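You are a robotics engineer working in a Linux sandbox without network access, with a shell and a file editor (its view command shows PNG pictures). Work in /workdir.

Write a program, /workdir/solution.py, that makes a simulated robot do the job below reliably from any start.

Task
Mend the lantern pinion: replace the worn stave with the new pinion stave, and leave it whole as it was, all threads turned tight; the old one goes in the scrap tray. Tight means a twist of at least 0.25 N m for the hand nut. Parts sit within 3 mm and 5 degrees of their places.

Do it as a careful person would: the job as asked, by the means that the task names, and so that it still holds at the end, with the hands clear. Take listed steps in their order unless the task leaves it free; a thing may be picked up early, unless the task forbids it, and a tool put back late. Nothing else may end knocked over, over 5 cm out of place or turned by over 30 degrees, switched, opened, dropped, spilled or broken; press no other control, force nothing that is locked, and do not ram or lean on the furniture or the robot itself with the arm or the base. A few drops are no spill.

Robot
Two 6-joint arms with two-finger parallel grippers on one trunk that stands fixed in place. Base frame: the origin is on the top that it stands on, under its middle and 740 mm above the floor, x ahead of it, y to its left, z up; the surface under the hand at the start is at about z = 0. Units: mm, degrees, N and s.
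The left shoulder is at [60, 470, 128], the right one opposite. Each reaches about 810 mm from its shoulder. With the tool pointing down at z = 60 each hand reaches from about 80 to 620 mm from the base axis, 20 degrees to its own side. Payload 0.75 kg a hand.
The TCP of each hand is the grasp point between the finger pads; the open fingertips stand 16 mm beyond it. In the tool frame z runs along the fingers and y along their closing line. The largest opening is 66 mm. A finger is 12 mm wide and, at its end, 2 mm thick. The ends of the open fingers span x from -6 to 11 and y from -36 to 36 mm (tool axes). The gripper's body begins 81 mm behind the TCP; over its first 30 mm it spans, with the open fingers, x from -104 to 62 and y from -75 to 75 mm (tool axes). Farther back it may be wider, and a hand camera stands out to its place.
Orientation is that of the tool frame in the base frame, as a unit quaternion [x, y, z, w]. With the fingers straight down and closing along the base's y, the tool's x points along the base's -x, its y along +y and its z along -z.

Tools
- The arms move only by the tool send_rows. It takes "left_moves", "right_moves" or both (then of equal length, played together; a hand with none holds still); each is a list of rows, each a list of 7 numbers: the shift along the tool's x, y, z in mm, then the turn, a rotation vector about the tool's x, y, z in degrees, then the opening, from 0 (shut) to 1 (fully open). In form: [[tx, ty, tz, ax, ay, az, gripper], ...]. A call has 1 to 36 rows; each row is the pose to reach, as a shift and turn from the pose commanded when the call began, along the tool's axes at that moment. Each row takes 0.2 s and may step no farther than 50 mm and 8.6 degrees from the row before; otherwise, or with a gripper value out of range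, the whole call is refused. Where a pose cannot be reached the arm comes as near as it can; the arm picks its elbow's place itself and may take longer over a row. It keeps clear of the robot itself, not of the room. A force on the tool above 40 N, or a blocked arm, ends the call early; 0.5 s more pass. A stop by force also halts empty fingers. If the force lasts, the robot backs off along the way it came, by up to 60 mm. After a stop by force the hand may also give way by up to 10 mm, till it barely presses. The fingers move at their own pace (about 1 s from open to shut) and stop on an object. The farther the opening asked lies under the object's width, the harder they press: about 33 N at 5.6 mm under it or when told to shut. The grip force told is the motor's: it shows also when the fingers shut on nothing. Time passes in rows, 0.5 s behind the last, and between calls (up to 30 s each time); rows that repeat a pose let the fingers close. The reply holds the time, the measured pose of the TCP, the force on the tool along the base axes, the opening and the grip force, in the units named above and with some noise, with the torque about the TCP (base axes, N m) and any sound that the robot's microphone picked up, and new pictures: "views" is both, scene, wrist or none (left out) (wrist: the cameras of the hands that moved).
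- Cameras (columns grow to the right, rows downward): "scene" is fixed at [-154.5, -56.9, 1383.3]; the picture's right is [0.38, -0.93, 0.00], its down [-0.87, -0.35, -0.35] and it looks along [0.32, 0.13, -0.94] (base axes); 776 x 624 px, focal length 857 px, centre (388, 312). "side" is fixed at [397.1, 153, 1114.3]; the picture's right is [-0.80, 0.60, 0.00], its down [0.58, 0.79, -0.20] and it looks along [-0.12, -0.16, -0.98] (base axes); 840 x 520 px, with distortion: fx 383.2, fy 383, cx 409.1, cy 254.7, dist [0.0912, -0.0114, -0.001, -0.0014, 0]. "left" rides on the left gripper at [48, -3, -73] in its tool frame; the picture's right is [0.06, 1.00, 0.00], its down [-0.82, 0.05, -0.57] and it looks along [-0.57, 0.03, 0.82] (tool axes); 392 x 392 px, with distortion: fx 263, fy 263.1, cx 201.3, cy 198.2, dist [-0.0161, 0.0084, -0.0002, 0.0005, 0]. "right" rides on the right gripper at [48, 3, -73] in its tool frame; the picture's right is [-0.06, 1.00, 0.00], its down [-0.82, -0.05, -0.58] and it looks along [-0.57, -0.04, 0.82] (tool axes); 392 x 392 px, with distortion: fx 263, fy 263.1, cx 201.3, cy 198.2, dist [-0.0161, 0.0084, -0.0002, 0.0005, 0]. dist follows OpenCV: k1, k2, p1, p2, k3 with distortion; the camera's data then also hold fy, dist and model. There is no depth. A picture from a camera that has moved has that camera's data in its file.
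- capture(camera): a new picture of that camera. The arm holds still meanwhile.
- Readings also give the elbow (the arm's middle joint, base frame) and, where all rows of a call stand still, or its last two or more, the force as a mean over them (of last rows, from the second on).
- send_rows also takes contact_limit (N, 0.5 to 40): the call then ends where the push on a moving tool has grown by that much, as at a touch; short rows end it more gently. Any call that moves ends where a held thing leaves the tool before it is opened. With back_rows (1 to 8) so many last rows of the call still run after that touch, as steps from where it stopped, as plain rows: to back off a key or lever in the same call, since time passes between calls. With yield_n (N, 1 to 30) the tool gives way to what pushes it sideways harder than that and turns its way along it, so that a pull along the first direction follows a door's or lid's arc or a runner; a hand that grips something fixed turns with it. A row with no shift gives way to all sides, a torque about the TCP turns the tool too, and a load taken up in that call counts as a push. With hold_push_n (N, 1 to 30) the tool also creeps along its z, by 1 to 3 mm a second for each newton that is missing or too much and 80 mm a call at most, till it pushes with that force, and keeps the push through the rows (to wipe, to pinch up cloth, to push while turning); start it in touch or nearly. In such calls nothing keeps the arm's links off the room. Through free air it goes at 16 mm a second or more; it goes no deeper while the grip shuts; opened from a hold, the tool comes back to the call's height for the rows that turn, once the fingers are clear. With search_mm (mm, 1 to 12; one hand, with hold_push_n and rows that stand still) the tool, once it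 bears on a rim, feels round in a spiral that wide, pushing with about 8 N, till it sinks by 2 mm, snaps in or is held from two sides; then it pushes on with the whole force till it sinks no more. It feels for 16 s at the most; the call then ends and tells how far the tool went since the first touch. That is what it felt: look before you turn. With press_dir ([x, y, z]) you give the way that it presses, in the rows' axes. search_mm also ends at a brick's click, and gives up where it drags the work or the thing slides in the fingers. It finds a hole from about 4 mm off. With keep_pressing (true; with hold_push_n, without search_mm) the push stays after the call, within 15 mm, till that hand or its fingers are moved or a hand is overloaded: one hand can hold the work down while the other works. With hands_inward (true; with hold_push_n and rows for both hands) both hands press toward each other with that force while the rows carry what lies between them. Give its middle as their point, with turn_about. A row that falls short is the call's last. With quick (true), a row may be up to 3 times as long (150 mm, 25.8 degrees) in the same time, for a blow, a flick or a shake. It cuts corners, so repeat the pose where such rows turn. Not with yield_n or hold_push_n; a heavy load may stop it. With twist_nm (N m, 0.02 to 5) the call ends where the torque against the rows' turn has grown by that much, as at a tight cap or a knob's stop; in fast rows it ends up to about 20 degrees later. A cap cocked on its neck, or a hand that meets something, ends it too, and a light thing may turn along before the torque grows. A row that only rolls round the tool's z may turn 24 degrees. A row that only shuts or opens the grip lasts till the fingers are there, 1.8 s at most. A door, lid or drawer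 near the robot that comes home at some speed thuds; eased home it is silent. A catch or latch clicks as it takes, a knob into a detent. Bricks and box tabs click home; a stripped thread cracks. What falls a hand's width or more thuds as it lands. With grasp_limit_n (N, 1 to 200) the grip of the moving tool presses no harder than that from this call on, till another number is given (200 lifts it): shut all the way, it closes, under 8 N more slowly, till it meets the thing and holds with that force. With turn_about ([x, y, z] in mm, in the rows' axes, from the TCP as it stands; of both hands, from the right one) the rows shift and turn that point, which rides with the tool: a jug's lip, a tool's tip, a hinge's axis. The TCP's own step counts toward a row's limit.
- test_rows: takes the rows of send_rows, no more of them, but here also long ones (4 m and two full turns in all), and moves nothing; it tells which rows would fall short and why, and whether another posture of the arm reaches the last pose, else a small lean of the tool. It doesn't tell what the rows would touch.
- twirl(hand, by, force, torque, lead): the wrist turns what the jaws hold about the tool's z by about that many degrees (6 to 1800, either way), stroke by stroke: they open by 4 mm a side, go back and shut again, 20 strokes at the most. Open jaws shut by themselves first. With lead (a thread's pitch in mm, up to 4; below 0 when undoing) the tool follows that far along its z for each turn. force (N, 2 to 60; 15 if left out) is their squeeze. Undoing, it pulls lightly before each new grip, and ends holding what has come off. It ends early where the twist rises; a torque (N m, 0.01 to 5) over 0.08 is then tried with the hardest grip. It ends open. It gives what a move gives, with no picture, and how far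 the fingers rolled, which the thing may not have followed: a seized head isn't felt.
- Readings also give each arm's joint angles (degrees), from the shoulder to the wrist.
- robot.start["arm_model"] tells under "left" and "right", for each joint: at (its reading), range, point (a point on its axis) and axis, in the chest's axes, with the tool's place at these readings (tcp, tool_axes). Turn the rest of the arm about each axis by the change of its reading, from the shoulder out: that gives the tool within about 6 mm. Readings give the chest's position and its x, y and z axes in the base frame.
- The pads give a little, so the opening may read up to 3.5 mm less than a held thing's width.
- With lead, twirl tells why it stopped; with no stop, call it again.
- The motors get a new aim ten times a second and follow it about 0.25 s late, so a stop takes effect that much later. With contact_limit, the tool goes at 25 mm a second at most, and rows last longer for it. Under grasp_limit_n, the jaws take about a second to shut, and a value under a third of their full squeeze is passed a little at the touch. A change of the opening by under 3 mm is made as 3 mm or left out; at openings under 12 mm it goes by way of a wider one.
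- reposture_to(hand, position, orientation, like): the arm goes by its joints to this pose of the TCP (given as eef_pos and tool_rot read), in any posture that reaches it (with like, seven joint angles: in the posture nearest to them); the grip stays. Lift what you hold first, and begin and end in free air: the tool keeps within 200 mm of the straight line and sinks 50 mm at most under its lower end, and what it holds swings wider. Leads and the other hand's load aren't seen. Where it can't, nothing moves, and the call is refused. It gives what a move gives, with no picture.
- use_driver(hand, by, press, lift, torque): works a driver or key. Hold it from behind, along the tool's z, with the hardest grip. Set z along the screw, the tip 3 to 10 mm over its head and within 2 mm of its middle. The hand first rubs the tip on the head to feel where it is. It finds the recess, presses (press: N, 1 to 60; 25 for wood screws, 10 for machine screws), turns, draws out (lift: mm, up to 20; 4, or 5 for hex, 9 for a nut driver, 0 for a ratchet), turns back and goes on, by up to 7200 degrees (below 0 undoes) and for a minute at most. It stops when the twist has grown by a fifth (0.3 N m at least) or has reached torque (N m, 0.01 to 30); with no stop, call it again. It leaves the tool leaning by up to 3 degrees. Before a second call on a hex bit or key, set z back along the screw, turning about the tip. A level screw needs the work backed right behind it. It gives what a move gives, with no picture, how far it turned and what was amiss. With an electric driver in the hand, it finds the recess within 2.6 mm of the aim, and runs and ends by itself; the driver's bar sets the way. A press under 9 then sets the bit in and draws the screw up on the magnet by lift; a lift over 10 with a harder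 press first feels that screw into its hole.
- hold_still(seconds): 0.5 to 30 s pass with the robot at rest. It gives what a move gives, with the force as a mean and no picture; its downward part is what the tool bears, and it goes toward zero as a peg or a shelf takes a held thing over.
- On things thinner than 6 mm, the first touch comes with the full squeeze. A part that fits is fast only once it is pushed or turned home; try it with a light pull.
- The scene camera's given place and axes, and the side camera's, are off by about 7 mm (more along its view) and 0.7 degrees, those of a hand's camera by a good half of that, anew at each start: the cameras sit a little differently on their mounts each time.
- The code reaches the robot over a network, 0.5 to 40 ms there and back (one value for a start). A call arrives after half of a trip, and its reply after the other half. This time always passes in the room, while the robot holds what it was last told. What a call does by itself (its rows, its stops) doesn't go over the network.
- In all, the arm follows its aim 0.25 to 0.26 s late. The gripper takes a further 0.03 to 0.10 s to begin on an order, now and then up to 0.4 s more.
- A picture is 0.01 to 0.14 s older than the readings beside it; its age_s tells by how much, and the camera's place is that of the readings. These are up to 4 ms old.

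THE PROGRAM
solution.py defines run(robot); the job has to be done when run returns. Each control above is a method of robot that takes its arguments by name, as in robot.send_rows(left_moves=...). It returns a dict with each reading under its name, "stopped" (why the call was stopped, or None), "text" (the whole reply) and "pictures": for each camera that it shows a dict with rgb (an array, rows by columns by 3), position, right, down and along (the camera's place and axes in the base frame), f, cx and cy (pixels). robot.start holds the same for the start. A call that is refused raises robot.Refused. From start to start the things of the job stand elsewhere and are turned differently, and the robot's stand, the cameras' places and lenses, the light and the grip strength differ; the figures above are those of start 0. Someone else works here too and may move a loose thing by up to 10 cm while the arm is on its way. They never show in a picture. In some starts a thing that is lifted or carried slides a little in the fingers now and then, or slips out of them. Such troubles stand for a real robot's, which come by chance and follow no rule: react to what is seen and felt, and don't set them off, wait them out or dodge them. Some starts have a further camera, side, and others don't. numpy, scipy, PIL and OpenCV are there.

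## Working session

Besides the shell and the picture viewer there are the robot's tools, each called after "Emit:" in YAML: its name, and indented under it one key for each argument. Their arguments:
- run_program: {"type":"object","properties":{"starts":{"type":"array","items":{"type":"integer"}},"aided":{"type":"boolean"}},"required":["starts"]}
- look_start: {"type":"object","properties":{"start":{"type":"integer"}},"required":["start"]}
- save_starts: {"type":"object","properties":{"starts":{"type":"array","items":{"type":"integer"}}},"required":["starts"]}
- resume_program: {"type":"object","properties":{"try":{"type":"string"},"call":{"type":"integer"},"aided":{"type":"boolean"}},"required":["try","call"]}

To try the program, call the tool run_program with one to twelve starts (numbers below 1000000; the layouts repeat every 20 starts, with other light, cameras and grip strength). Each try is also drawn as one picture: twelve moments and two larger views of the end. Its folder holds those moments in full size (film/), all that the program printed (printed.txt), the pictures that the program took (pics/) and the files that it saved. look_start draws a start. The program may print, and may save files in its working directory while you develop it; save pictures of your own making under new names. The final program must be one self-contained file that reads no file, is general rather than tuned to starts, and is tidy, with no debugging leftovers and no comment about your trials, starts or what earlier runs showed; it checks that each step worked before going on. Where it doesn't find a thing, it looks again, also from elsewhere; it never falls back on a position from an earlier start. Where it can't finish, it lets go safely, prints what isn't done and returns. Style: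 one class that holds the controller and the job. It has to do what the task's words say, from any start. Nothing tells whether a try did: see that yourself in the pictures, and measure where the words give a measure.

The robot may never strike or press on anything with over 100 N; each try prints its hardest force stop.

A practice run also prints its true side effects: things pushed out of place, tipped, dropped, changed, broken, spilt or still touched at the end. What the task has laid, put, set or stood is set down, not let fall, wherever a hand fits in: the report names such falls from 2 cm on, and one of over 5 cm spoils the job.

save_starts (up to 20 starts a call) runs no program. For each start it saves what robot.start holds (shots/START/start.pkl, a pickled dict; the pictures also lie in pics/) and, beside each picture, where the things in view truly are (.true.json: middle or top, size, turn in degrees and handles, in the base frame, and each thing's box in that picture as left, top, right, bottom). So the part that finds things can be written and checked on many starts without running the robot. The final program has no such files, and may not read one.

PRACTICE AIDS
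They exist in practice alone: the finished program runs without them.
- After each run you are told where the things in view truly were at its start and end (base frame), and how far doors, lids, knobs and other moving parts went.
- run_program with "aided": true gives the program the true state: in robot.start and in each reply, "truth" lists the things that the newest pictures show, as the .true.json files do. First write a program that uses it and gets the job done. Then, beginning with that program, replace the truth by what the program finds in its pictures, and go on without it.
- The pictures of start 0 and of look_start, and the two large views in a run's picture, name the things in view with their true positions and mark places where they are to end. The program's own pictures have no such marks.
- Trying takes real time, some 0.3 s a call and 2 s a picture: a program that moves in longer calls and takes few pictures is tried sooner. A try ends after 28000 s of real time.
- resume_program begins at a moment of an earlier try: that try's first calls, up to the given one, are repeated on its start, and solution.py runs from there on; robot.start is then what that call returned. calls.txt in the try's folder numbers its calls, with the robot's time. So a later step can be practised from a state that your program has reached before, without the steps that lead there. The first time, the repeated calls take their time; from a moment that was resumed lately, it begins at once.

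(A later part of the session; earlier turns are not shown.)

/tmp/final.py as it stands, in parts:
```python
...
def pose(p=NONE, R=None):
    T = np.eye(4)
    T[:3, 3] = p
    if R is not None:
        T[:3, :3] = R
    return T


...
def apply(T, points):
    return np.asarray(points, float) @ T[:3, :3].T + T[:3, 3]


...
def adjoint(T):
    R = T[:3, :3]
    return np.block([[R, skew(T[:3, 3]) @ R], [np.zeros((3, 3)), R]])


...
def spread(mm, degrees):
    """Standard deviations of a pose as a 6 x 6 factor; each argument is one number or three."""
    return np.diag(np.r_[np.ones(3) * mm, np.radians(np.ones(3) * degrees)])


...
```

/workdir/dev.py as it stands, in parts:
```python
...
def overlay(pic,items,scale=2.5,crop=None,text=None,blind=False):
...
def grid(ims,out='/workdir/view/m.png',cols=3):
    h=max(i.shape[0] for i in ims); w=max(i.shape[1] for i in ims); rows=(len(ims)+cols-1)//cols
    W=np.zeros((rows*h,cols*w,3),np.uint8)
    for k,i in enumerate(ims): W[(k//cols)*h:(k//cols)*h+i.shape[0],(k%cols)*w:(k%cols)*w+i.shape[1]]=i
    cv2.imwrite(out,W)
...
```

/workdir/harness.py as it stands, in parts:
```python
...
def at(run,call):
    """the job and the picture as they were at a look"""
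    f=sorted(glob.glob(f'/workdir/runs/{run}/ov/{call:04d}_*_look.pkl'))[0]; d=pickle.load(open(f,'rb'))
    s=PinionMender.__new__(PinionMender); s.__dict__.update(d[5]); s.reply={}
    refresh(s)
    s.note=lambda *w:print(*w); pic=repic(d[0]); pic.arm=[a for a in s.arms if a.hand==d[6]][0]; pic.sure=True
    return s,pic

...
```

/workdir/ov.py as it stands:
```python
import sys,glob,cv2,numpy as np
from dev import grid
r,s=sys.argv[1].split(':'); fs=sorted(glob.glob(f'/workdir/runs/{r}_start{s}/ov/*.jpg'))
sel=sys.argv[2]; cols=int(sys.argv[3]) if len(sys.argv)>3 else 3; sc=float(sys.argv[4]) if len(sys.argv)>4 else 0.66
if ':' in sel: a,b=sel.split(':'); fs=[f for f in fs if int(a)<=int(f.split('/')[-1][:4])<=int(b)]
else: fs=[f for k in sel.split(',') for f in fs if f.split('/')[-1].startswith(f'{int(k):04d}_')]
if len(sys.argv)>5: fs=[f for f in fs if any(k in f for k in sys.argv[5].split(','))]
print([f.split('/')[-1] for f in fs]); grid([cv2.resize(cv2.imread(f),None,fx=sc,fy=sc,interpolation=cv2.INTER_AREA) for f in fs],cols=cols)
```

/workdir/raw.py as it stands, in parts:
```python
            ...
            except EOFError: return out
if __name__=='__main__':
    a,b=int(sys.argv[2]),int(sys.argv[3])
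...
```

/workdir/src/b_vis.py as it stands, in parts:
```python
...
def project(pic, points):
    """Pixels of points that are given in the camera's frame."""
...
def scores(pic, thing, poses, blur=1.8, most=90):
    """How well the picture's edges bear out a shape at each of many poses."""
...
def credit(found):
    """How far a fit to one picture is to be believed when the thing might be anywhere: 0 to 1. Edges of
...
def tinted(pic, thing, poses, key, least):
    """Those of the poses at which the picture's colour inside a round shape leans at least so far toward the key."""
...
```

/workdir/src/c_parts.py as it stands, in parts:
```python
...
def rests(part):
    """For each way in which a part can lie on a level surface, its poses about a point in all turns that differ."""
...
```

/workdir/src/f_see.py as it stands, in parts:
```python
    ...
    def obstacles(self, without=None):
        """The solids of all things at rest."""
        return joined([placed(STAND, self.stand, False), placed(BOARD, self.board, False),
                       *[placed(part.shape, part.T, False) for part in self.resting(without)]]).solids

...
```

```bash
cd /workdir && cat src/i_*.py
```

```text
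    # ------------------------------------------------------------ finding

    def locate(self):
        """Finds the pinion with the fixed cameras, else with those of the hands."""
        pictures = self.robot.start["pictures"]
        fixed = [name for name in pictures if name not in ("left", "right")]
        for yaw in (None, 0, 35, 70):
            if yaw is not None:
                for arm in self.arms:
                    inward = -np.sign(arm.points[0, 1]) * np.radians(yaw)
                    self.move(arm, [posture(arm, perch(arm, inward))], 28.0)
                    if yaw == 70:
                        break
                pictures = {name: self.robot.capture(camera=name)["pictures"][name] for name in pictures}
            found = [find_pinion(picture(pictures[name]), spread([6, 6, 12], 0.6)) for name in fixed]
            if yaw is not None and not any(found):
                found = [find_pinion(picture(pictures[arm.hand]), spread(6, 4)) for arm in self.arms]
            if any(found):
                places, variances = zip(*filter(None, found))
                moves = [gap(places[0], T) for T in places]
                return places[0] @ step(np.average(moves, 0, 1 / np.array(variances)))
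        raise Trouble("the pinion is nowhere to be seen")

    def begin(self):
        """Finds the pinion, and learns from it where the hands truly are. The rest is still to be looked for."""
        self.stand = self.board = self.locate()
        self.main = self.nearest(self.stand[:3, 3])
        for name, kind in zip(("thread cap", "hand nut", "washer", "top disc"), STACK):
            self.parts[name] = new_part(name, kind, self.stand @ pose(UP * KINDS[kind].seat), True, kind == "disc")
        for k, socket in enumerate(SOCKETS):
            self.parts[f"stave {k + 1}"] = new_part(f"stave {k + 1}", "stave", self.stand @ pose(socket), True, True)
        self.learn_arms()
        for name, kind, end in (("new stave", "stave", -1), ("scrap tray", "tray", 1)):
            self.parts[name] = new_part(name, kind, None)
            self.parts[name].last = apply(self.stand, [0, 250 * end, 0])

    def nearest(self, point):
        return min(self.arms, key=lambda arm: np.linalg.norm(arm.points[0, :2] - point[:2]))

    def park(self, arm):
        self.travel(arm, perch(arm, 0.0))

    def view(self, arm, point, back, z, lean):
        """Looks toward a point from so far back, at the height z."""
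        yaw = heading(arm, point)
        goal = tool_at([*(point[:2] - back * np.array([np.cos(yaw), np.sin(yaw)])), z], yaw, np.radians(lean))
        if clearance(self.hand_solids(self.other(arm)), apply(goal, hand_points(FULL_OPENING))) < 25:
            self.park(self.other(arm))
        self.travel(arm, goal, None if arm.held else FULL_OPENING)
        return self.look(arm)

    def learn_arms(self):
        for arm in (self.other(self.main), self.main):
            if not arm.finger_sights:
                self.see_fingers(arm, self.robot.start["pictures"][arm.hand])
            for back, z, lean in ((170, 260, 12), (110, 270, 22), (200, 220, 22), (185, 150, 40)):
                self.view(arm, self.stand[:3, 3], back, z, lean)
            if len(arm.sights) < 3:
                raise Trouble(f"the {arm.hand} hand's camera doesn't find the pinion")

    def find(self, part):
        """Looks for a part all over the table, beginning where it was last, and then at what it may have hit."""
        points = self.ground(apply(self.board, lattice([-130, 0, 130], [-330, -110, 110, 330], 0))[:, :2])
        points = [*self.ground(part.last[None, :2]), *sorted(points, key=lambda point: np.linalg.norm(point - part.last))]
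        if not any(self.seek(part, point, rank) for rank in (0, 1) for point in points):
            raise Trouble(f"the {part.name} is nowhere to be seen")
        if not part.mounted:
            self.survey(middle_of(part, part.T), girth(part.shape) + 20, part)

    def survey(self, point, reach, without=None):
        """Looks again at the loose parts within reach of a point."""
        for part in self.resting(without):
            if not part.mounted and clearance(placed(part.shape, part.T).solids, point[None], reach) < reach:
                self.seek(part, middle_of(part, part.T), 0)

    def seek(self, part, point, rank):
        """Looks for a part round a point with the hand that is best placed for that (rank 0) or with the
        other; tells whether it is found."""
        arm = sorted(self.arms, key=lambda arm: (arm.held is not None, arm is not self.nearest(point)))[rank]
        try:
            if arm.held is self.parts["top disc"] or not self.find_near(arm, part, point):
                return False
            if arm is not self.nearest(part.T[:3, 3]):
                self.park(arm)
        except Trouble as trouble:
            print(f"No view from there, as {trouble}.")
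        return part.T is not None

    def find_near(self, arm, part, point):
        """Looks for a part round a point, then closely and from another side; tells whether it is found."""
        far, checked = self.inspect(arm, point, 330), []
        for guess in self.spy([far], part, point, 250):
            middle = middle_of(part, guess.T)
            if all(np.linalg.norm(middle - other) > 20 for other in checked):
                checked.append(middle)
                near = self.inspect(arm, middle, 170 + 2 * girth(part.shape), far.eye[:3, 3])
                finds = self.spy([near, far], part, middle, 25)
                if finds and finds[0].credit > 0.58:
                    part.T, part.mounted = finds[0].T, finds[0].mounted
                    self.note("found", part.name, part.mounted, part.T[:3, 2:].T.round(1).ravel())  # DEV
                    return True
        return False

    def holder(self, part):
        return next((arm for arm in self.arms if arm.held is part), None)

    def lost(self):
        return [part for part in self.parts.values() if part.T is None and not self.holder(part)]

    # ------------------------------------------------------------ the job

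    def keep_room(self):
        """Few places on the board are wide enough for the top disc, so one is kept free for it."""
        disc = self.parts["top disc"]
        spot = self.free_spot(self.main, disc, inv(tool_at(UP * disc.grip, 0, np.radians(LEANS[0]))))
        self.kept = placed(disc.shape, spot).solids

    def fetch(self, part, arms, plan):
        """Picks a part up with the first of the arms for which plan(arm) finds a grip; tells whether one does."""
        poses = [part.T] + [part.T @ overturned(part)] * int(part.kind in ("stave", "washer") and tilt_of(part.T) > 45)
        for arm in arms:
            for part.T in sorted(poses, key=lambda T: -T[:2, 2] @ (T[:2, 3] - arm.points[0, :2])):
                try:
                    grip = plan(arm)
                except Trouble:
                    continue
                self.take(arm, part, grip, self.rise(part))
                return True
        return False

    def fetch_anyhow(self, part):
        """Picks a part up with whatever grip and hand get at it."""
        if not self.fetch(part, (self.main, self.other(self.main)),
                          lambda arm: self.plan_grip(arm, part, part.T, SLANTS, max(self.rise(part), HOVER))):
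            raise Trouble(f"no hand gets at the {part.name}")

    def rise(self, part):
        """How far a part has to be lifted to come free."""
        return part.mouth + 12 - part.T[2, 3] if part.mounted else 22

    def set_out(self, part):
        """Sees to it that a part rests on the board, out of the way and in the main arm's reach, and that it
        stands upright unless it is a stave."""
        for _ in range(6):
            if self.holder(part):
                self.lay_down(self.holder(part))
            if part.T is None:
                self.find(part)
            if ((part.T[2, 2] > 0.9 or part.kind == "stave") and abs(extent(part, part.T)[0] - BOARD_TOP) < 6
                    and 200 < np.hypot(*(part.T[:3, 3] - self.main.points[0])[:2]) < 590
                    and (part.kind == "disc" or clearance(self.kept, apply(part.T, skin(part.shape))) > 5)):
                return
            self.fetch_anyhow(part)
        raise Trouble(f"the {part.name} can't be set upright")

    def pick(self, part, arms, plan):
        """Picks a part up with a grip that plan(arm) finds; if there is none, first moves it to a free place."""
        for _ in range(3):
            if self.fetch(part, arms, plan):
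                return self.holder(part)
            self.fetch_anyhow(part)
            self.set_out(part)
        raise Trouble(f"the {part.name} can't be gripped as it has to be")

    def remove(self, name):
        """Takes a part off the shaft and sets it down on the board."""
        part = self.parts[name]
        if part.kind == "nut" and part.mounted:
            self.unscrew(self.main, part)
        self.set_out(part)

    def find_worn(self):
        """The worn stave is much darker than the others."""
        staves = [part for part in self.resting() if part.kind == "stave" and part.mounted]
        shades = []
        for arm in self.arms:
            pic = self.view(arm, self.stand[:3, 3], 130, 240, 20)
            row = []
            for stave in staves:
                front = unit((pic.eye[:3, 3] - stave.T[:3, 3]) * [1, 1, 0])
                points = stave.T[:3, 3] + np.vstack([8.5 * front + np.outer([58, 62, 66, 70], UP), 6 * front + np.outer([77, 80, 83], UP)])
                pixels = project(pic, apply(inv(pic.eye), points))
                seen = shows(pic, pixels) & ~hidden(self.obstacles(stave), pic.eye[:3, 3], points, 1.0)
                row.append(np.median(sample(pic, pixels[seen])[:, 0]) if seen.sum() > 1 else np.nan)
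            shades.append(np.array(row) / np.nanmedian(row))
        shades = np.ma.masked_invalid(shades).mean(0).filled(1.0)
        self.note("shades", shades)  # DEV
        if shades.min() > 0.7 * np.sort(shades)[1]:
            raise Trouble("the worn stave can't be told from the others")
        worn = staves[shades.argmin()]
        self.socket = (inv(self.stand) @ worn.T)[:3, 3]
        self.parts["worn stave"] = self.parts.pop(worn.name)
        worn.name, worn.shape, worn.tint, worn.landmark = "worn stave", WORN_STAVE, (ANY, -1), False

    def in_tray(self, part):
        at = apply(inv(self.parts["scrap tray"].T), middle_of(part, part.T))
        return bool((np.abs(at) < [52, 72, 30]).all())

    def scrap(self):
        """Draws the worn stave and lays it in the tray."""
        worn, tray = self.parts["worn stave"], self.parts["scrap tray"]
        arm = self.nearest(tray.T[:3, 3])
        if not arm.held:
            if self.in_tray(worn):
                return
            self.view(self.other(arm), self.stand[:3, 3], 230, 220, 25)
            self.pick(worn, [arm], lambda arm: self.plan_grip(arm, worn, worn.T, (45, 50, 40, 55, 35, 30), HOVER))
        self.see_held(arm)
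        self.confirm([self.view(arm, tray.T[:3, 3], 20, 230, 0)], tray)
        options = []
        for yaw in yaw_of(tray.T) + np.radians(np.arange(0, 360, 15)):
            for lean in range(-50, 1, 5):
                tool = tool_at(NONE, yaw, np.radians(lean))
                points = apply(tool @ worn.in_hand, skin(worn.shape))
                middle = middle_of(worn, tool @ worn.in_hand)
                tool = pose([*tray.T[:2, 3], BOARD_TOP] - np.r_[middle[:2], points[:, 2].min() - TRAY_FLOOR]) @ tool
                options.append(((middle[2] - points[:, 2].min()) / 3 + 3 * abs(np.cos(yaw - yaw_of(tray.T))), tool))
        goal = self.choose(arm, options, hand_points(worn.opening), (0, 25, 60))
        self.travel(arm, raised(goal, 55))
        self.look(arm)
        self.steer(arm, goal, within=3.0, until="below", push=8.0, stride=5.0)
        self.note("scrap", (self.tool(arm) @ worn.in_hand)[:3, 3].round(1), tilt_of(self.tool(arm) @ worn.in_hand))  # DEV
        self.let_go(arm, None)
        self.find(worn)
        if not self.in_tray(worn):
            raise Trouble("the worn stave isn't in the tray")

    def mount(self, name):
        """Picks a part up and puts it in the pinion."""
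        part = self.parts[name]
        place = self.socket if part.kind == "stave" else UP * (THREAD_TOP if part.kind == "nut" else part.seat)
        mouths = [part.mouth] + [TENON_TOP] * (part.kind == "disc")

        def plan(arm):
            leans, rise = LEANS, mouths[0] + 18 - place[2]
            if part.T[2, 2] > 0.9:
                lean = lean_of(self.plan_grip(arm, part, self.stand @ pose(place), LEANS, rise))
                leans = sorted(LEANS, key=lambda other: abs(other - lean))[:3]
            grip = self.plan_grip(arm, part, part.T, leans, HOVER)
            self.plan_seat(arm, part, inv(grip), place, rise)
            return grip

        if not (part.mounted and part.T[2, 3] < place[2] + 1.6 and (part.kind != "cap" or self.snapped)):
            if part.kind == "stave":
                arm = self.holder(part) or self.pick(part, sorted(self.arms, key=lambda arm: arm is not self.nearest(part.T[:3, 3])), plan)
            else:
                if not part.mounted:
                    self.set_out(part)
                arm = self.pick(part, [self.main], plan)
            self.snapped = False
            self.insert(arm, place, mouths)
        if part.kind == "cap" and not self.snapped:
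            raise Trouble("the thread cap hasn't snapped on")

    def attempt(self, action, *arguments):
        """Does a step; where that goes wrong, frees the hands, looks for what is lost and tries again."""
        for count in range(1, TRIES + 1):
            try:
                if count > 1 and self.parts:
                    self.free_hands(park=count > 2)
                while self.lost():
                    self.find(self.lost()[0])
                return action(*arguments)
            except Trouble as trouble:
                print(f"Trouble: {trouble}.")
                self.trouble(trouble)  # DEV
                if count == TRIES:
                    raise

    def free_hands(self, park):
        """Opens the empty hands, lifts them off whatever they are near, and perhaps parks them."""
        for arm in self.arms:
            if not arm.held:
                if arm.opening == 0:
                    self.relax(arm)
                    self.grip(arm, min(FULL_OPENING, arm.width + 20))
                pads = apply(self.tool(arm), PAD)
                if any(np.linalg.norm(part.last - pads) < 80 for part in self.lost()) or clearance(self.obstacles(), pads[None]) < 15:
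                    self.lift(arm, 35, stride=5.0)
                if park:
                    self.park(arm)

    def steps(self):
        return [("finding the pinion", self.begin), ("making room", self.keep_room),
                *[(f"taking off the {name}", self.remove, name) for name in ("thread cap", "hand nut", "washer", "top disc")],
                ("finding the worn stave", self.find_worn), ("scrapping the worn stave", self.scrap),
                *[(f"putting in the {name}", self.mount, name) for name in ("new stave", "top disc", "washer", "hand nut")],
                ("tightening the hand nut", lambda: self.screw_down(self.main, self.parts["hand nut"])),
                ("putting on the thread cap", self.mount, "thread cap")]

    def mend(self):
        steps = self.steps()
        try:
            while steps:
                self.attempt(*steps[0][1:])
                steps.pop(0)
                self.mark(len(steps))  # DEV
            print("The pinion is mended.")
        except Exception as trouble:
            self.failed()  # DEV
            print(f"Stopped, as {trouble}. Not done: {'; '.join(step[0] for step in steps)}.")
        for arm in self.arms * bool(self.parts):
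            self.retire(arm)

    def retire(self, arm):
        """Sets down whatever a hand still holds and takes the hand clear of the work."""
        for _ in range(3):
            try:
                self.free_hands(park=False)
                if arm.held:
                    self.lay_down(arm)
                return self.park(arm)
            except Exception as trouble:
                self.failed()  # DEV
                print(f"The {arm.hand} hand isn't clear yet, as {trouble}.")


def run(robot):
    PinionMender(robot).mend()
```

```bash
cd /workdir && cat harness.py dev.py ed.py drops.py
```

```text
"""dev harness: logging, overlays, checkpoints"""
from dev import *
import traceback
STD=('_eef','_tool_rot','joint','elbow','chest','moment','contact_force','grip_width','grip_force','mean force')
def refresh(s):
    s.__dict__.setdefault("shunned",[])
    for p in s.parts.values():
        p.__dict__.update(vars(KINDS[p.kind]))
        if p.name=='worn stave': p.shape=WORN_STAVE; p.tint=(ANY,-1)
def marked(run,name):
    s=PinionMender.__new__(PinionMender); s.__dict__.update(pickle.load(open(glob.glob(f'/workdir/runs/{run}/mark_{name}.pkl')[0],'rb'))); refresh(s)
    s.note=lambda *w:print(*w); return s
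class Spy:
    def __init__(s,robot,job): s.r=robot; s.job=job; s.start=robot.start; s.Refused=robot.Refused
    def slip(s,n,a):
        """dev only: lets a carried part fall, to practise the recovery"""
        j=s.job; arm=next((x for x in j.arms if x.held and x.hand+'_moves' in a),None) if n=='send_rows' and j.drops else None
        if not arm or arm.opening!=0: return None
        rows=a[arm.hand+'_moves']; key=(arm.held.name,'on' if j.doing.startswith('putting') else 'off')
        if key not in j.drops or np.abs(np.array(rows)[:,:6]).max()<0.5: return None
        todo=j.drops[key]
        if not todo or todo[0][1] and len(rows)<=5: return None
        todo[0][0]-=len(rows)
        if todo[0][0]>0: return None
        k=max(1,len(rows)+todo.pop(0)[0]); wide=min(1,(arm.width+9)/66)
        new=[list(r) for r in rows[:min(k+2,32)]]
        for r in new[k-1:]: r[6]=wide
        new+=[new[-1][:6]+[wide]]*2+[new[-1][:6]+[0.0]]
        r=s.r.send_rows(**{arm.hand+'_moves':new},views='none'); j.calls+=1
        cmd=arm.command@step(np.r_[new[-1][:3],np.radians(new[-1][3:6])]); d=gap(cmd,reading(r,arm.hand))
        r=s.r.send_rows(**{arm.hand+'_moves':[[*map(float,d[:3]),*map(float,np.degrees(d[3:])),0.0]]*2},views='none')
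        j.note('INJECTED',key,'at',(j.tool(arm)@arm.held.in_hand)[:3,3].round(),'->',r[arm.hand+'_eef_pos'],r[arm.hand+'_grip_width'])
        r['stopped']='the held thing left the tool'; return r
    def __getattr__(s,n):
        def f(**a):
            j=s.job; j.calls+=1; r=s.slip(n,a) or getattr(s.r,n)(**a)
            if r.get('truth') and r.get('pictures'):
                j.truth=r['truth']
                with open('truth.txt','a') as f: f.write(f"[{j.calls}] "+'; '.join(f"{t['name']} {t['centre']} {t.get('yaw')} {t.get('tilt')}" for t in r['truth'] if 'centre' in t)+'\n')
            odd=[l for l in r['text'].split('\n') if not any(x in l for x in STD) and not l.startswith('t:') and l.strip()]
            if odd and n!='capture' and (r.get('stopped') or not r.get('pictures') or 'heard' in r['text']):
                j.note('SAID',n,{k:v for k,v in a.items() if 'moves' not in k},' | '.join(odd))
            with open('raw.pkl','ab') as f: pickle.dump((j.calls,n,a,{k:v for k,v in r.items() if k not in('pictures','truth')},{x.hand:x.command for x in j.arms}),f)
            return r
        return f
class Dev(PinionMender):
    calls=0; nk=0; ntr=0; most=8
    def __init__(self,robot): super().__init__(Spy(robot,self))
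    def note(self,*w):
        with open('log.txt','a') as f: f.write(f"[{self.calls} {self.reply.get('t',0):.0f}s] "+' '.join(str(x) for x in w)+'\n')
        if w[0] in('held','part','found'): self.tru(w[1])
    def trouble(self,t):
        self.note('TROUBLE',t); self.ntr+=1; self.mark(f't{self.ntr}')
        if self.ntr>=self.most: raise KeyboardInterrupt
    def tru(self,name):
        p=self.parts.get(name); tn={'washer':'thick washer','new stave':'pinion stave'}.get(name,name)
        c=[t for t in getattr(self,'truth',[]) if t['name']==tn and 'centre' in t]
        T=p.T if p.T is not None else next((self.tool(a)@p.in_hand for a in self.arms if a.held is p),None)
        if c and T is not None:
            m=apply(T,UP*p.height/2); t=min(c,key=lambda t:np.linalg.norm(m-t['centre']))
            with open('log.txt','a') as f: f.write(f"      true {t['centre']} yaw {t.get('yaw')} tilt {t.get('tilt')}\n")
    def keep(self,name,pic,items):
        os.makedirs('ov',exist_ok=True); self.nk+=1; b=f'ov/{self.calls:04d}_{self.nk:03d}_{name}'
        cv2.imwrite(b+'.jpg',overlay(pic,items,2 if pic.size[0]<500 else 1,text=f'{self.calls} {name}'),[1,90])
        pickle.dump((dict(rgb=pic.rgb,f=pic.f,centre=pic.centre,dist=pic.dist,eye=pic.eye,blind=pic.blind,solids=pic.solids),
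            {k:(p.T,getattr(p,'in_hand',None)) for k,p in self.parts.items()},self.stand,{a.hand:(self.tool(a),a.width) for a in self.arms},[it[1] for it in items],
            self.state() if name in('look',) else None,pic.arm.hand),open(b+'.pkl','wb'))
    def state(self): return {k:v for k,v in self.__dict__.items() if k not in('robot','reply')}
    def mark(self,name):
        if isinstance(name,int): name=len(super().steps())-name
        d={k:v for k,v in self.__dict__.items() if k!='robot'}
        pickle.dump(d,open(f'mark_{name}.pkl','wb')); self.note('MARK',name,'call',self.calls)
    @classmethod
    def load(cls,robot,run,name):
        s=cls.__new__(cls); s.__dict__.update(pickle.load(open(glob.glob(f'/workdir/runs/{run}/mark_{name}.pkl')[0],'rb'))); s.robot=Spy(robot,s); s.ntr=0
        refresh(s)
        return s
    first=0; drops={}; doing=''
    def attempt(self,action,*args):
        self.doing=next((x[0] for x in super().steps() if x[1]==action and x[2:]==args),'')
        return super().attempt(action,*args)
    def steps(self): return super().steps()[self.first:]
    def failed(self):
        if not isinstance(sys.exc_info()[1],RuntimeError): print(traceback.format_exc()[-700:])
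    def go(self,first=0):
        import io,contextlib
        self.first=first; out=io.StringIO()
        try:
            with contextlib.redirect_stdout(out): self.mend()
        except KeyboardInterrupt: out.write('too many troubles')
        except Exception: out.write(traceback.format_exc())
        open('out.txt','w').write(out.getvalue())
        L=[l[:110] for l in out.getvalue().split('\n') if l and not l.startswith('No view')]
        print(' | '.join(l.replace('Trouble: ','') for k,l in enumerate(L) if l not in L[max(0,k-1):k])[-900:])
def repic(d):
    pic=picture(dict(rgb=d['rgb'],f=d['f'][0],fy=d['f'][1],cx=d['centre'][0]+.5,cy=d['centre'][1]+.5,dist=d['dist'],position=d['eye'][:3,3],right=d['eye'][:3,0],down=d['eye'][:3,1],along=d['eye'][:3,2]))
    pic.blind=d['blind']; pic.solids=d.get('solids',[]); return pic
def at(run,call):
    """the job and the picture as they were at a look"""
    f=sorted(glob.glob(f'/workdir/runs/{run}/ov/{call:04d}_*_look.pkl'))[0]; d=pickle.load(open(f,'rb'))
    s=PinionMender.__new__(PinionMender); s.__dict__.update(d[5]); s.reply={}
    refresh(s)
    s.note=lambda *w:print(*w); pic=repic(d[0]); pic.arm=[a for a in s.arms if a.hand==d[6]][0]; pic.sure=True
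    return s,pic

CARRIES={('thread cap','off'):(24,52),('hand nut','off'):(24,52),('washer','off'):(29,60),('top disc','off'):(22,65),('worn stave','off'):(47,80),
 ('new stave','on'):(17,45),('top disc','on'):(22,70),('washer','on'):(30,65),('hand nut','on'):(27,60),('thread cap','on'):(23,60)}
def start_number(): return int(os.getcwd().rsplit('start',1)[1].split('_')[0].split('-')[0])
def draw_drops(keys,seed):
    g=np.random.default_rng(seed); d={}
    for k in keys:
        big=g.random()<0.8; d.setdefault(k,[]).append([int(g.integers(1 if big else 8,CARRIES[k][0 if big else 1])),big])
    return d
import sys,pickle,glob,json,time,os
_src='\n\n'.join(open(_f).read().strip('\n')+'\n' for _f in sorted(glob.glob('/workdir/src/[a-z]_*.py')))
_p=f'/tmp/built_{abs(hash(_src))%10**8}.py'; open(_p,'w').write(_src); exec(compile(_src,_p,'exec'))
np.set_printoptions(precision=2,suppress=True,linewidth=200)
def overlay(pic,items,scale=2.5,crop=None,text=None,blind=False):
    rgb=pic.rgb.copy()
    if blind: rgb[pic.blind>0,2]=np.maximum(rgb[pic.blind>0,2],110)
    im=cv2.resize(rgb,None,fx=scale,fy=scale,interpolation=cv2.INTER_CUBIC)[:,:,::-1].copy()
    cols=[(0,255,0),(255,0,255),(255,255,0),(0,255,255),(0,0,255)]
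    for k,it in enumerate(items):
        idx,pts,px,nr=lay(pic,it[0],it[1],it[2] if len(it)>2 else ())
        for p in px: cv2.circle(im,tuple(np.round(((p+0.5)*scale-0.5)*16).astype(int)),int(16*1.1),cols[k%5],-1,cv2.LINE_AA,4)
    if crop is not None:
        a=[int(c*scale) for c in crop]; im=im[max(a[1],0):a[3],max(a[0],0):a[2]].copy()
    if text: cv2.putText(im,text,(4,14),0,0.5,(0,255,255),1,cv2.LINE_AA)
    return im
def grid(ims,out='/workdir/view/m.png',cols=3):
    h=max(i.shape[0] for i in ims); w=max(i.shape[1] for i in ims); rows=(len(ims)+cols-1)//cols
    W=np.zeros((rows*h,cols*w,3),np.uint8)
    for k,i in enumerate(ims): W[(k//cols)*h:(k//cols)*h+i.shape[0],(k%cols)*w:(k%cols)*w+i.shape[1]]=i
    cv2.imwrite(out,W)
def stand_true(i):
    t=json.load(open(f'/workdir/shots/{i%20}/pics/000_scene.true.json'))
    c=[x for x in t['things'] if x['name']=='top disc'][0]['centre']; return upright(c[0],c[1],0)
"""rep(file, old, new): exact, unique replacement in src files"""
import glob
def rep(old,new,count=1):
    hits=[f for f in glob.glob('/workdir/src/[a-z]_*.py') if old in open(f).read()]
    assert len(hits)==1,(len(hits),old[:60])
    s=open(hits[0]).read(); assert count==0 or s.count(old)==count,(s.count(old),old[:60])
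    open(hits[0],'w').write(s.replace(old,new))
def redef(name,new,indent=''):
    """replaces a whole function or method"""
    import re
    head=f'\n{indent}def {name}('
    hits=[f for f in glob.glob('/workdir/src/[a-z]_*.py') if head in '\n'+open(f).read()]
    assert len(hits)==1,(hits,name)
    s='\n'+open(hits[0]).read(); a=s.index(head)+1
    m=re.compile(r'\n+(?= {0,%d}\S)'%len(indent)).search(s,a); b=m.start() if m else len(s.rstrip('\n'))
    s=s[:a]+new.strip('\n')+s[b:] if new.strip() else s[:a]+s[b:].lstrip('\n')
    open(hits[0],'w').write(s[1:])
def meth(name,new): redef(name,new,'    ')
"""lists every fall of a run and where the part truly came to lie"""
import sys,glob,re
for d in sorted(glob.glob(f'/workdir/runs/{sys.argv[1]}_start*')):
    L=open(d+'/log.txt').read().split('\n'); T=[(int(l[1:l.index(']')]),l) for l in open(d+'/truth.txt')]
    for i,l in enumerate(L):
        m=re.match(r'\[(\d+) \d+s\] TROUBLE the (.*) has left',l)
        if not m: continue
        c,name=int(m[1]),m[2]; inj=[x for x in L[max(0,i-3):i] if 'INJECTED' in x]
        tn={'washer':'thick washer','new stave':'pinion stave'}.get(name,name)
        seen=[]
        for k,t in T:
            if k>c:
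                seen=[x.strip() for x in t[t.index(']')+1:].split(';') if x.strip().startswith(tn) and (name!='new stave' or '104.0]' not in x)]
                if seen: break
        nxt=next((x for x in L[i+1:] if 'TROUBLE' in x or re.search(r'MARK \d',x)),'')
        print(d.split('start')[1],c,name,'from',re.search(r'at (\[.*?\])',inj[0])[1] if inj else 'natural','->',seen[0][len(tn):] if seen else None,'|',nxt[:70])
```

```bash
cd /workdir && cat t17.py; ls runs/029_start116/ov | grep -E "^0(29|30|31)" | head -60; grep -n "TROUBLE\|INJECTED" runs/029_start116/log.txt
```

```text
from harness import *
# colours of parts and of wood, as the hands' cameras see them
rows={}
def col(pic,pts):
    px=project(pic,apply(inv(pic.eye),pts)); ok=shows(pic,px)
    if ok.sum()<3: return None
    c=sample(pic,px[ok])+10; return np.median(np.log(c[:,0]/c[:,1])),np.median(np.log(c[:,1]/c[:,2]))
import random; random.seed(1)
fs=glob.glob('runs/02[689]_start*/ov/*look.pkl'); random.shuffle(fs)
for f in fs[:900]:
    d=pickle.load(open(f,'rb')); pic=repic(d[0]); st=d[5]
    s=PinionMender.__new__(PinionMender); s.__dict__.update(st); refresh(s)
    for p in s.resting():
        if p.kind in('tray',) or p.name.startswith('stave'): continue
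        if p.mounted and p.kind in('washer',): continue
        _, z0, z1, r, _ = max(p.shape.solids, key=lambda solid: solid[3] * (solid[2] - solid[1]))
        pts=apply(p.T,np.vstack([0.6 * r * spokes(5) + UP * (z0 + z1) / 2, np.outer([0.8 * z0 + 0.2 * z1, 0.2 * z0 + 0.8 * z1], UP)]))
        if hidden(s.obstacles(p)+pic.solids,pic.eye[:3,3],pts,2.).any() or np.linalg.norm(pts[0]-pic.eye[:3,3])>420: continue
        c=col(pic,pts)
        if c: rows.setdefault(p.name,[]).append(c)
    for n,P in (('base',[60,-55,48]),('holder',[100,-255,24]),('board',[0,130,12]),('table',[-160,-100,0])):
        pts=apply(s.stand,P+4*spokes(5))
        if hidden(s.obstacles()+pic.solids,pic.eye[:3,3],pts+UP*3,0.).any(): continue
        c=col(pic,pts)
        if c: rows.setdefault(n,[]).append(c)
for n,v in rows.items():
    v=np.array(v); print(f'{n:12}',len(v),'R/G',np.percentile(v[:,0],[2,10,50,90,98]),'G/B',np.percentile(v[:,1],[2,10,50,90,98]),'diff',np.percentile(v[:,1]-v[:,0],[2,10,50,90,98]))
0299_098_look.jpg
0299_098_look.pkl
0299_099_spy.jpg
0299_099_spy.pkl
0299_100_spy.jpg
0299_100_spy.pkl
0299_101_spy.jpg
0299_101_spy.pkl
0301_102_look.jpg
0301_102_look.pkl
0301_103_spy.jpg
0301_103_spy.pkl
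0301_104_spy.jpg
0301_104_spy.pkl
0301_105_spy.jpg
0301_105_spy.pkl
0301_106_spy.jpg
0301_106_spy.pkl
0303_107_look.jpg
0303_107_look.pkl
0303_108_spy.jpg
0303_108_spy.pkl
0303_109_spy.jpg
0303_109_spy.pkl
0303_110_spy.jpg
0303_110_spy.pkl
0303_111_spy.jpg
0303_111_spy.pkl
0305_112_look.jpg
0305_112_look.pkl
0305_113_spy.jpg
0305_113_spy.pkl
0305_114_spy.jpg
0305_114_spy.pkl
0305_115_spy.jpg
0305_115_spy.pkl
0305_116_spy.jpg
0305_116_spy.pkl
0307_117_look.jpg
0307_117_look.pkl
0307_118_spy.jpg
0307_118_spy.pkl
0307_119_spy.jpg
0307_119_spy.pkl
0307_120_spy.jpg
0307_120_spy.pkl
0310_121_look.jpg
0310_121_look.pkl
0310_122_spy.jpg
0310_122_spy.pkl
0310_123_spy.jpg
0310_123_spy.pkl
0310_124_spy.jpg
0310_124_spy.pkl
0312_125_look.jpg
0312_125_look.pkl
0312_126_spy.jpg
0312_126_spy.pkl
0312_127_spy.jpg
0312_127_spy.pkl
88:[46 103s] INJECTED ('thread cap', 'off') at [288. -36. 222.] -> [253.9, -121.9, 205.1] 0.0
89:[46 114s] TROUBLE the thread cap has left the fingers
330:[240 380s] INJECTED ('hand nut', 'off') at [287. -37. 222.] -> [241.4, -143.2, 169.1] 0.0
331:[240 389s] TROUBLE the hand nut has left the fingers
398:[285 437s] TROUBLE the hand nut has left the fingers
594:[347 648s] TROUBLE the hand nut is nowhere to be seen
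786:[399 866s] TROUBLE the hand nut is nowhere to be seen
936:[438 1080s] TROUBLE the hand nut is nowhere to be seen
1094:[479 1316s] TROUBLE the hand nut is nowhere to be seen
```

```bash
cd /workdir && python3 ov.py 029:116 299,301,303,305,307,310 3 0.6 look
```

```text
['0299_098_look.jpg', '0301_102_look.jpg', '0303_107_look.jpg', '0305_112_look.jpg', '0307_117_look.jpg', '0310_121_look.jpg']
```

View /workdir/view/m.png

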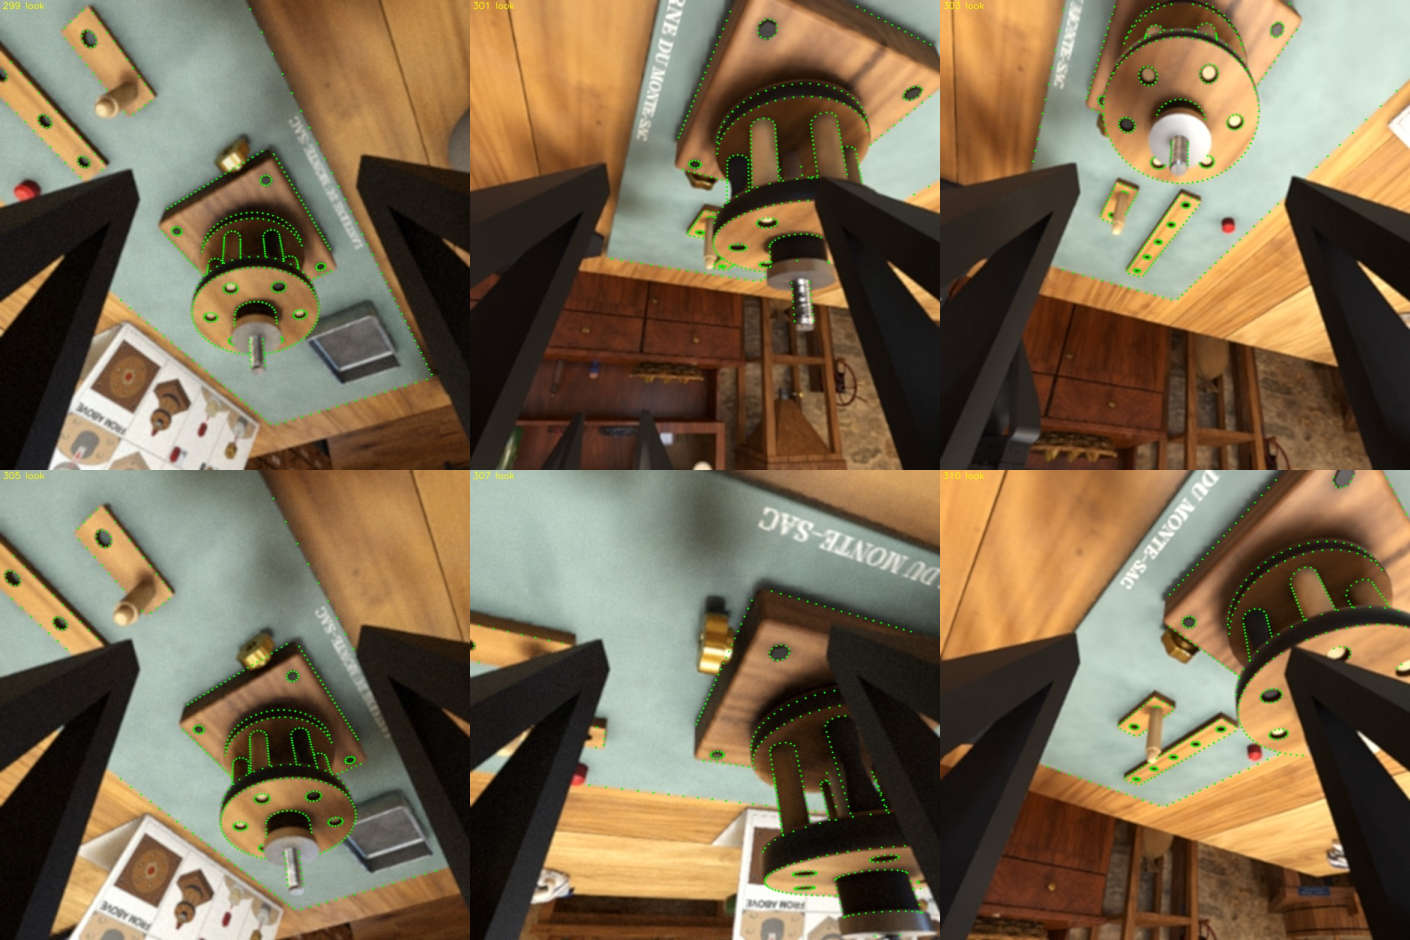

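```bash
cd /workdir && grep -E "^\[(299|307)\]" runs/029_start116/truth.txt | tr ';' '\n' | grep -i "nut" ; cat > t18.py <<'EOF'
from harness import *
ims=[]
for call in (299,305,307):
    s,pic=at('029_start116',call)
    part=s.parts['hand nut']; solids=s.obstacles(part)
    best=[]
    for rest in rests(part)[1]:
        T=pose([251,-140,12])@rest
        level=adjoint(inv(pose(NONE,T[:3,:3])))
        f=fit([pic],part.shape,T,level@spread([2.5,2.5,.8],[3,3,4]),solids)
        best.append((credit(f),f.good,f.seen,scores(pic,part.shape,f.T[None],2.2)[0],scores(pic,part.shape,T[None],2.2)[0],f))
    best.sort(key=lambda b:-b[0])
    for b in best[:3]: print(call,np.round(b[:5],2),b[5].T[:3,2:].T.ravel(), len(tinted(pic,part.shape,b[5].T[None],*part.tint)))
    f=best[0][5]; c=project(pic,apply(inv(pic.eye),f.T[:3,3]))
    ims.append(overlay(pic,[(part.shape,f.T,solids)],7,[c[0]-30,c[1]-30,c[0]+30,c[1]+30]))
    ims.append(overlay(pic,[],7,[c[0]-30,c[1]-30,c[0]+30,c[1]+30]))
    t=time.time(); r=s.spy([pic],part,np.array([251,-140,12.]),250); print(time.time()-t,[(x.credit,x.T[:3,3]) for x in r])
grid(ims[0::2]+ims[1::2],cols=3)
EOF
python3 t18.py
```

```text
 hand nut [251.0, -140.0, 29.0] -175.0 90
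 hand nut [251.0, -140.0, 29.0] -175.0 90
299 [  0.56  69.   120.     8.94   4.58] [   0.02   -1.      0.01  248.5  -127.01   28.31] 1
299 [  0.49  73.   136.     7.45   9.64] [  -0.12    0.99    0.08  250.15 -147.37   28.21] 1
299 [  0.37  61.   137.     9.24   8.28] [  -0.26    0.97    0.04  251.97 -148.11   28.29] 1
spy hand nut False 41 87 credit [0.32] [   0.    -0.     1.   252.8 -128.3   12. ]
spy hand nut False 89 122 credit [0.26] [  -1.    -0.     0.   172.6 -115.3   16.3]
spy hand nut False 43 118 credit [0.19] [  -0.     0.    -1.   252.2 -128.6   30.2]
8.615426540374756 []
305 [  0.74  90.   115.    10.17   4.66] [   0.03   -1.      0.02  248.39 -126.94   28.48] 1
305 [  0.41  80.   137.     9.72   9.86] [  -0.09    1.      0.    249.61 -148.69   28.28] 1
305 [  0.39  65.   136.     9.48   9.65] [  -0.32    0.95    0.02  253.7  -148.71   28.24] 1
spy hand nut True 38 115 credit [0.2] [  0.   -0.    1.  287.3 -35.4 207.4]
spy hand nut False 49 94 credit [0.41] [  -0.1    0.     1.   247.1 -132.1   12. ]
spy hand nut False 60 139 credit [0.33] [   0.1    1.    -0.   247.8 -148.7   28.4]
spy hand nut False 53 137 credit [0.2] [  -0.     0.    -1.   250.7 -133.7   30.1]
8.685892343521118 []
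307 [  0.49  74.   137.     7.45   7.5 ] [  -0.09    1.      0.04  250.69 -148.54   28.2 ] 1
307 [  0.38  67.   137.     7.7    5.24] [  -0.07    1.      0.03  250.29 -148.61   28.34] 1
307 [ 0.36 43.   78.    3.79  0.79] [   0.27   -0.96   -0.03  246.49 -128.7    28.32] 1
spy hand nut True 0 0 credit [0.] [  0.    0.    1.  287.1 -35.8 180.5]
spy hand nut False 58 103 credit [0.54] [  0.    0.    1.  262.1 -53.5 150.5]
spy hand nut False 17 36 credit [0.33] [ -0.7   0.8  -0.  366.2 -14.3  63.1]
spy hand nut False 57 135 credit [0.28] [ -0.   -0.1  -1.  283.4 -83.2 167.8]
7.697207450866699 [(np.float64(0.539653012658177), array([262.42, -53.37, 150.51]))]
```

View /workdir/view/m.png

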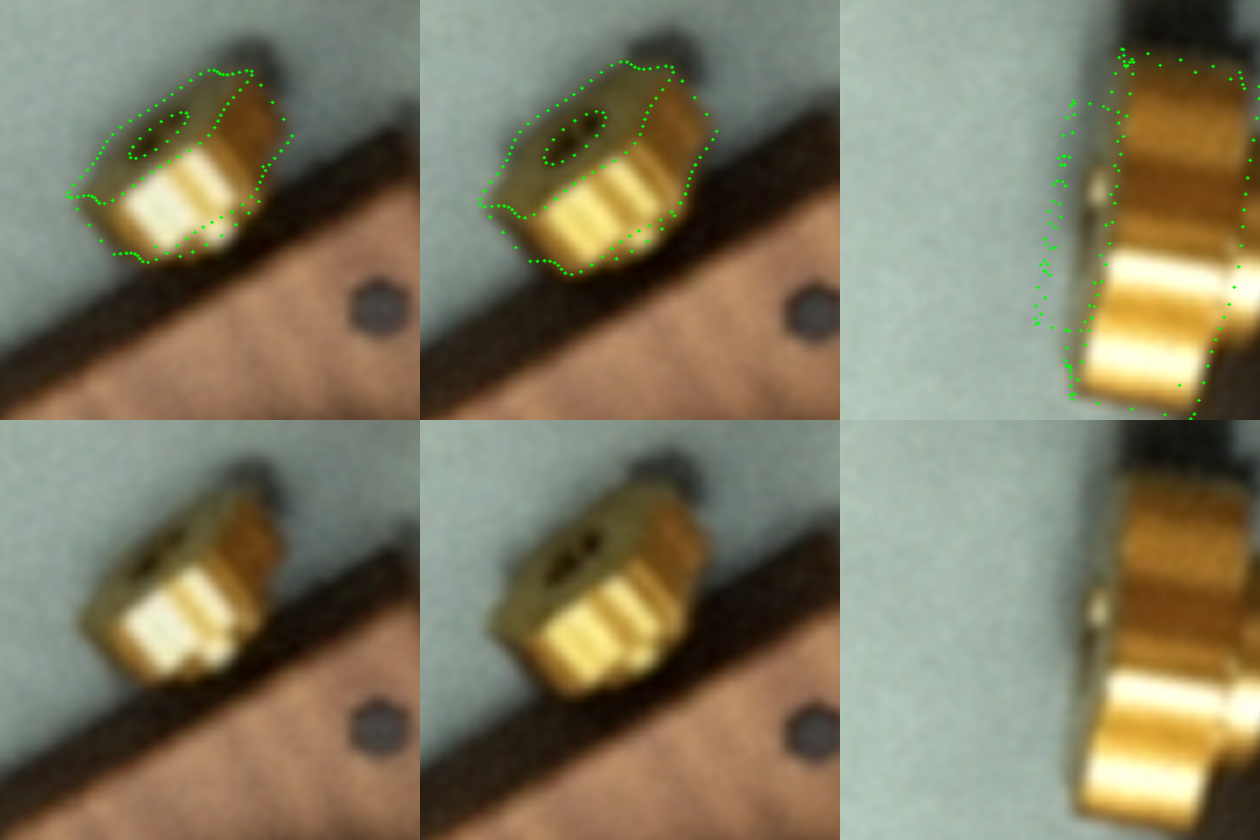

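```bash
cd /workdir && cat > bench.py <<'EOF'
"""cases for spy: recorded search pictures with the truth"""
from harness import *
import re
def cases(pattern='02[89]'):
    out=[]
    for d in sorted(glob.glob(f'/workdir/runs/{pattern}_start*')):
        if not os.path.exists(d+'/log.txt'): continue
        run=os.path.basename(d); T={int(l[1:l.index(']')]):l[l.index(']')+1:] for l in open(d+'/truth.txt')}
        seen=set()
        for l in open(d+'/log.txt'):
            m=re.match(r'\[(\d+) \d+s\] spy (.*?) (True|False)',l)
            if not m or (m[1],m[2]) in seen: continue
            seen.add((m[1],m[2])); c,name=int(m[1]),m[2]
            if name=='scrap tray': continue
            tn={'washer':'thick washer','new stave':'pinion stave'}.get(name,name)
            tr=[re.match(r'.*?(\[.*\]) (\S+) (\S+)',x.strip()).groups() for x in T.get(c,'').split(';') if x.strip().startswith(tn) and (name!='new stave' or '104.0]' not in x)]
            out.append((run,c,name,(np.array(eval(tr[0][0])),tr[0][2]) if tr else None))
    return out
if __name__=='__main__':
    C=cases(); print(len(C))
    import collections
    print(collections.Counter((r,n,None if t is None else (tuple(t[0]),t[1])) for r,c,n,t in C))
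EOF
python3 bench.py | sed 's/np.float64//g' | tr ')' ')' | sed 's/, (\x270/\n(\x270/g'
```

```text
677
Counter({('029_start110', 'worn stave', (((68.0), (-31.0), (-731.0)), '90')): 128
('029_start113', 'thread cap', (((266.0), (169.0), (24.0)), '134')): 122
('029_start102', 'top disc', (((428.0), (-78.0), (29.0)), '180')): 95
('029_start116', 'hand nut', (((251.0), (-140.0), (29.0)), '90')): 88
('029_start103', 'top disc', (((268.0), (-59.0), (131.0)), '90')): 82
('028_start59', 'hand nut', (((289.0), (11.0), (185.0)), '180')): 26
('029_start100', 'thread cap', (((320.0), (-390.0), (23.0)), '93')): 15
('029_start101', 'new stave', (((269.0), (-198.0), (21.0)), '90')): 15
('029_start114', 'hand nut', (((151.0), (-354.0), (9.0)), '0')): 15
('029_start103', 'top disc', (((304.0), (-51.0), (205.0)), '65')): 9
('028_start59', 'hand nut', (((299.0), (202.0), (21.0)), '180')): 4
('029_start110', 'new stave', (((300.0), (-295.0), (55.0)), '0')): 4
('028_start40', 'new stave', (((300.0), (-245.0), (55.0)), '0')): 2
('028_start40', 'worn stave', (((263.0), (228.0), (25.0)), '90')): 2
('028_start52', 'new stave', (((300.0), (-245.0), (55.0)), '0')): 2
('028_start52', 'worn stave', (((268.0), (233.0), (24.0)), '90')): 2
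('028_start55', 'new stave', (((300.0), (-245.0), (55.0)), '0')): 2
('028_start55', 'worn stave', (((258.0), (229.0), (25.0)), '90')): 2
('028_start57', 'new stave', (((300.0), (-245.0), (55.0)), '0')): 2
('028_start57', 'worn stave', (((261.0), (231.0), (25.0)), '90')): 2
('028_start58', 'new stave', (((300.0), (-245.0), (55.0)), '0')): 2
('028_start58', 'worn stave', (((259.0), (231.0), (25.0)), '90')): 2
('028_start59', 'new stave', (((300.0), (-195.0), (55.0)), '0')): 2
('028_start59', 'worn stave', (((261.0), (291.0), (24.0)), '90')): 2
('028_start59', 'top disc', (((406.0), (178.0), (29.0)), '0')): 2
('028_start68', 'new stave', (((300.0), (-245.0), (55.0)), '0')): 2
('028_start68', 'worn stave', (((264.0), (232.0), (25.0)), '90')): 2
('028_start68', 'hand nut', (((443.0), (-180.0), (21.0)), '0')): 2
('028_start73', 'new stave', (((300.0), (-145.0), (55.0)), '0')): 2
('028_start73', 'worn stave', (((260.0), (328.0), (25.0)), '90')): 2
('029_start100', 'new stave', (((300.0), (-245.0), (55.0)), '0')): 2
('029_start101', 'new stave', (((300.0), (-245.0), (55.0)), '0')): 2
('029_start101', 'hand nut', (((462.0), (-240.0), (21.0)), '0')): 2
('029_start101', 'washer', (((431.0), (-216.0), (16.0)), '0')): 2
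('029_start101', 'hand nut', (((462.0), (-241.0), (21.0)), '0')): 2
('029_start101', 'worn stave', (((254.0), (230.0), (25.0)), '90')): 2
('029_start102', 'new stave', (((300.0), (-245.0), (55.0)), '0')): 2
('029_start102', 'washer', (((406.0), (-136.0), (16.0)), '0')): 2
('029_start103', 'new stave', (((300.0), (-245.0), (55.0)), '0')): 2
('029_start103', 'thread cap', (((243.0), (-150.0), (22.0)), '0')): 2
('029_start103', 'top disc', (((312.0), (-42.0), (198.0)), '87')): 2
('029_start110', 'thread cap', (((458.0), (-285.0), (22.0)), '0')): 2
('029_start110', 'hand nut', (((290.0), (-90.0), (195.0)), '0')): 2
('029_start110', 'hand nut', (((287.0), (-256.0), (21.0)), '0')): 2
('029_start113', 'new stave', (((300.0), (-145.0), (55.0)), '0')): 2
('029_start114', 'new stave', (((300.0), (-295.0), (55.0)), '0')): 2
('029_start116', 'new stave', (((300.0), (-245.0), (55.0)), '0')): 2
('029_start116', 'thread cap', (((263.0), (-105.0), (58.0)), '0')): 2
('029_start116', 'hand nut', (((254.0), (-124.0), (57.0)), '0')): 2})
```

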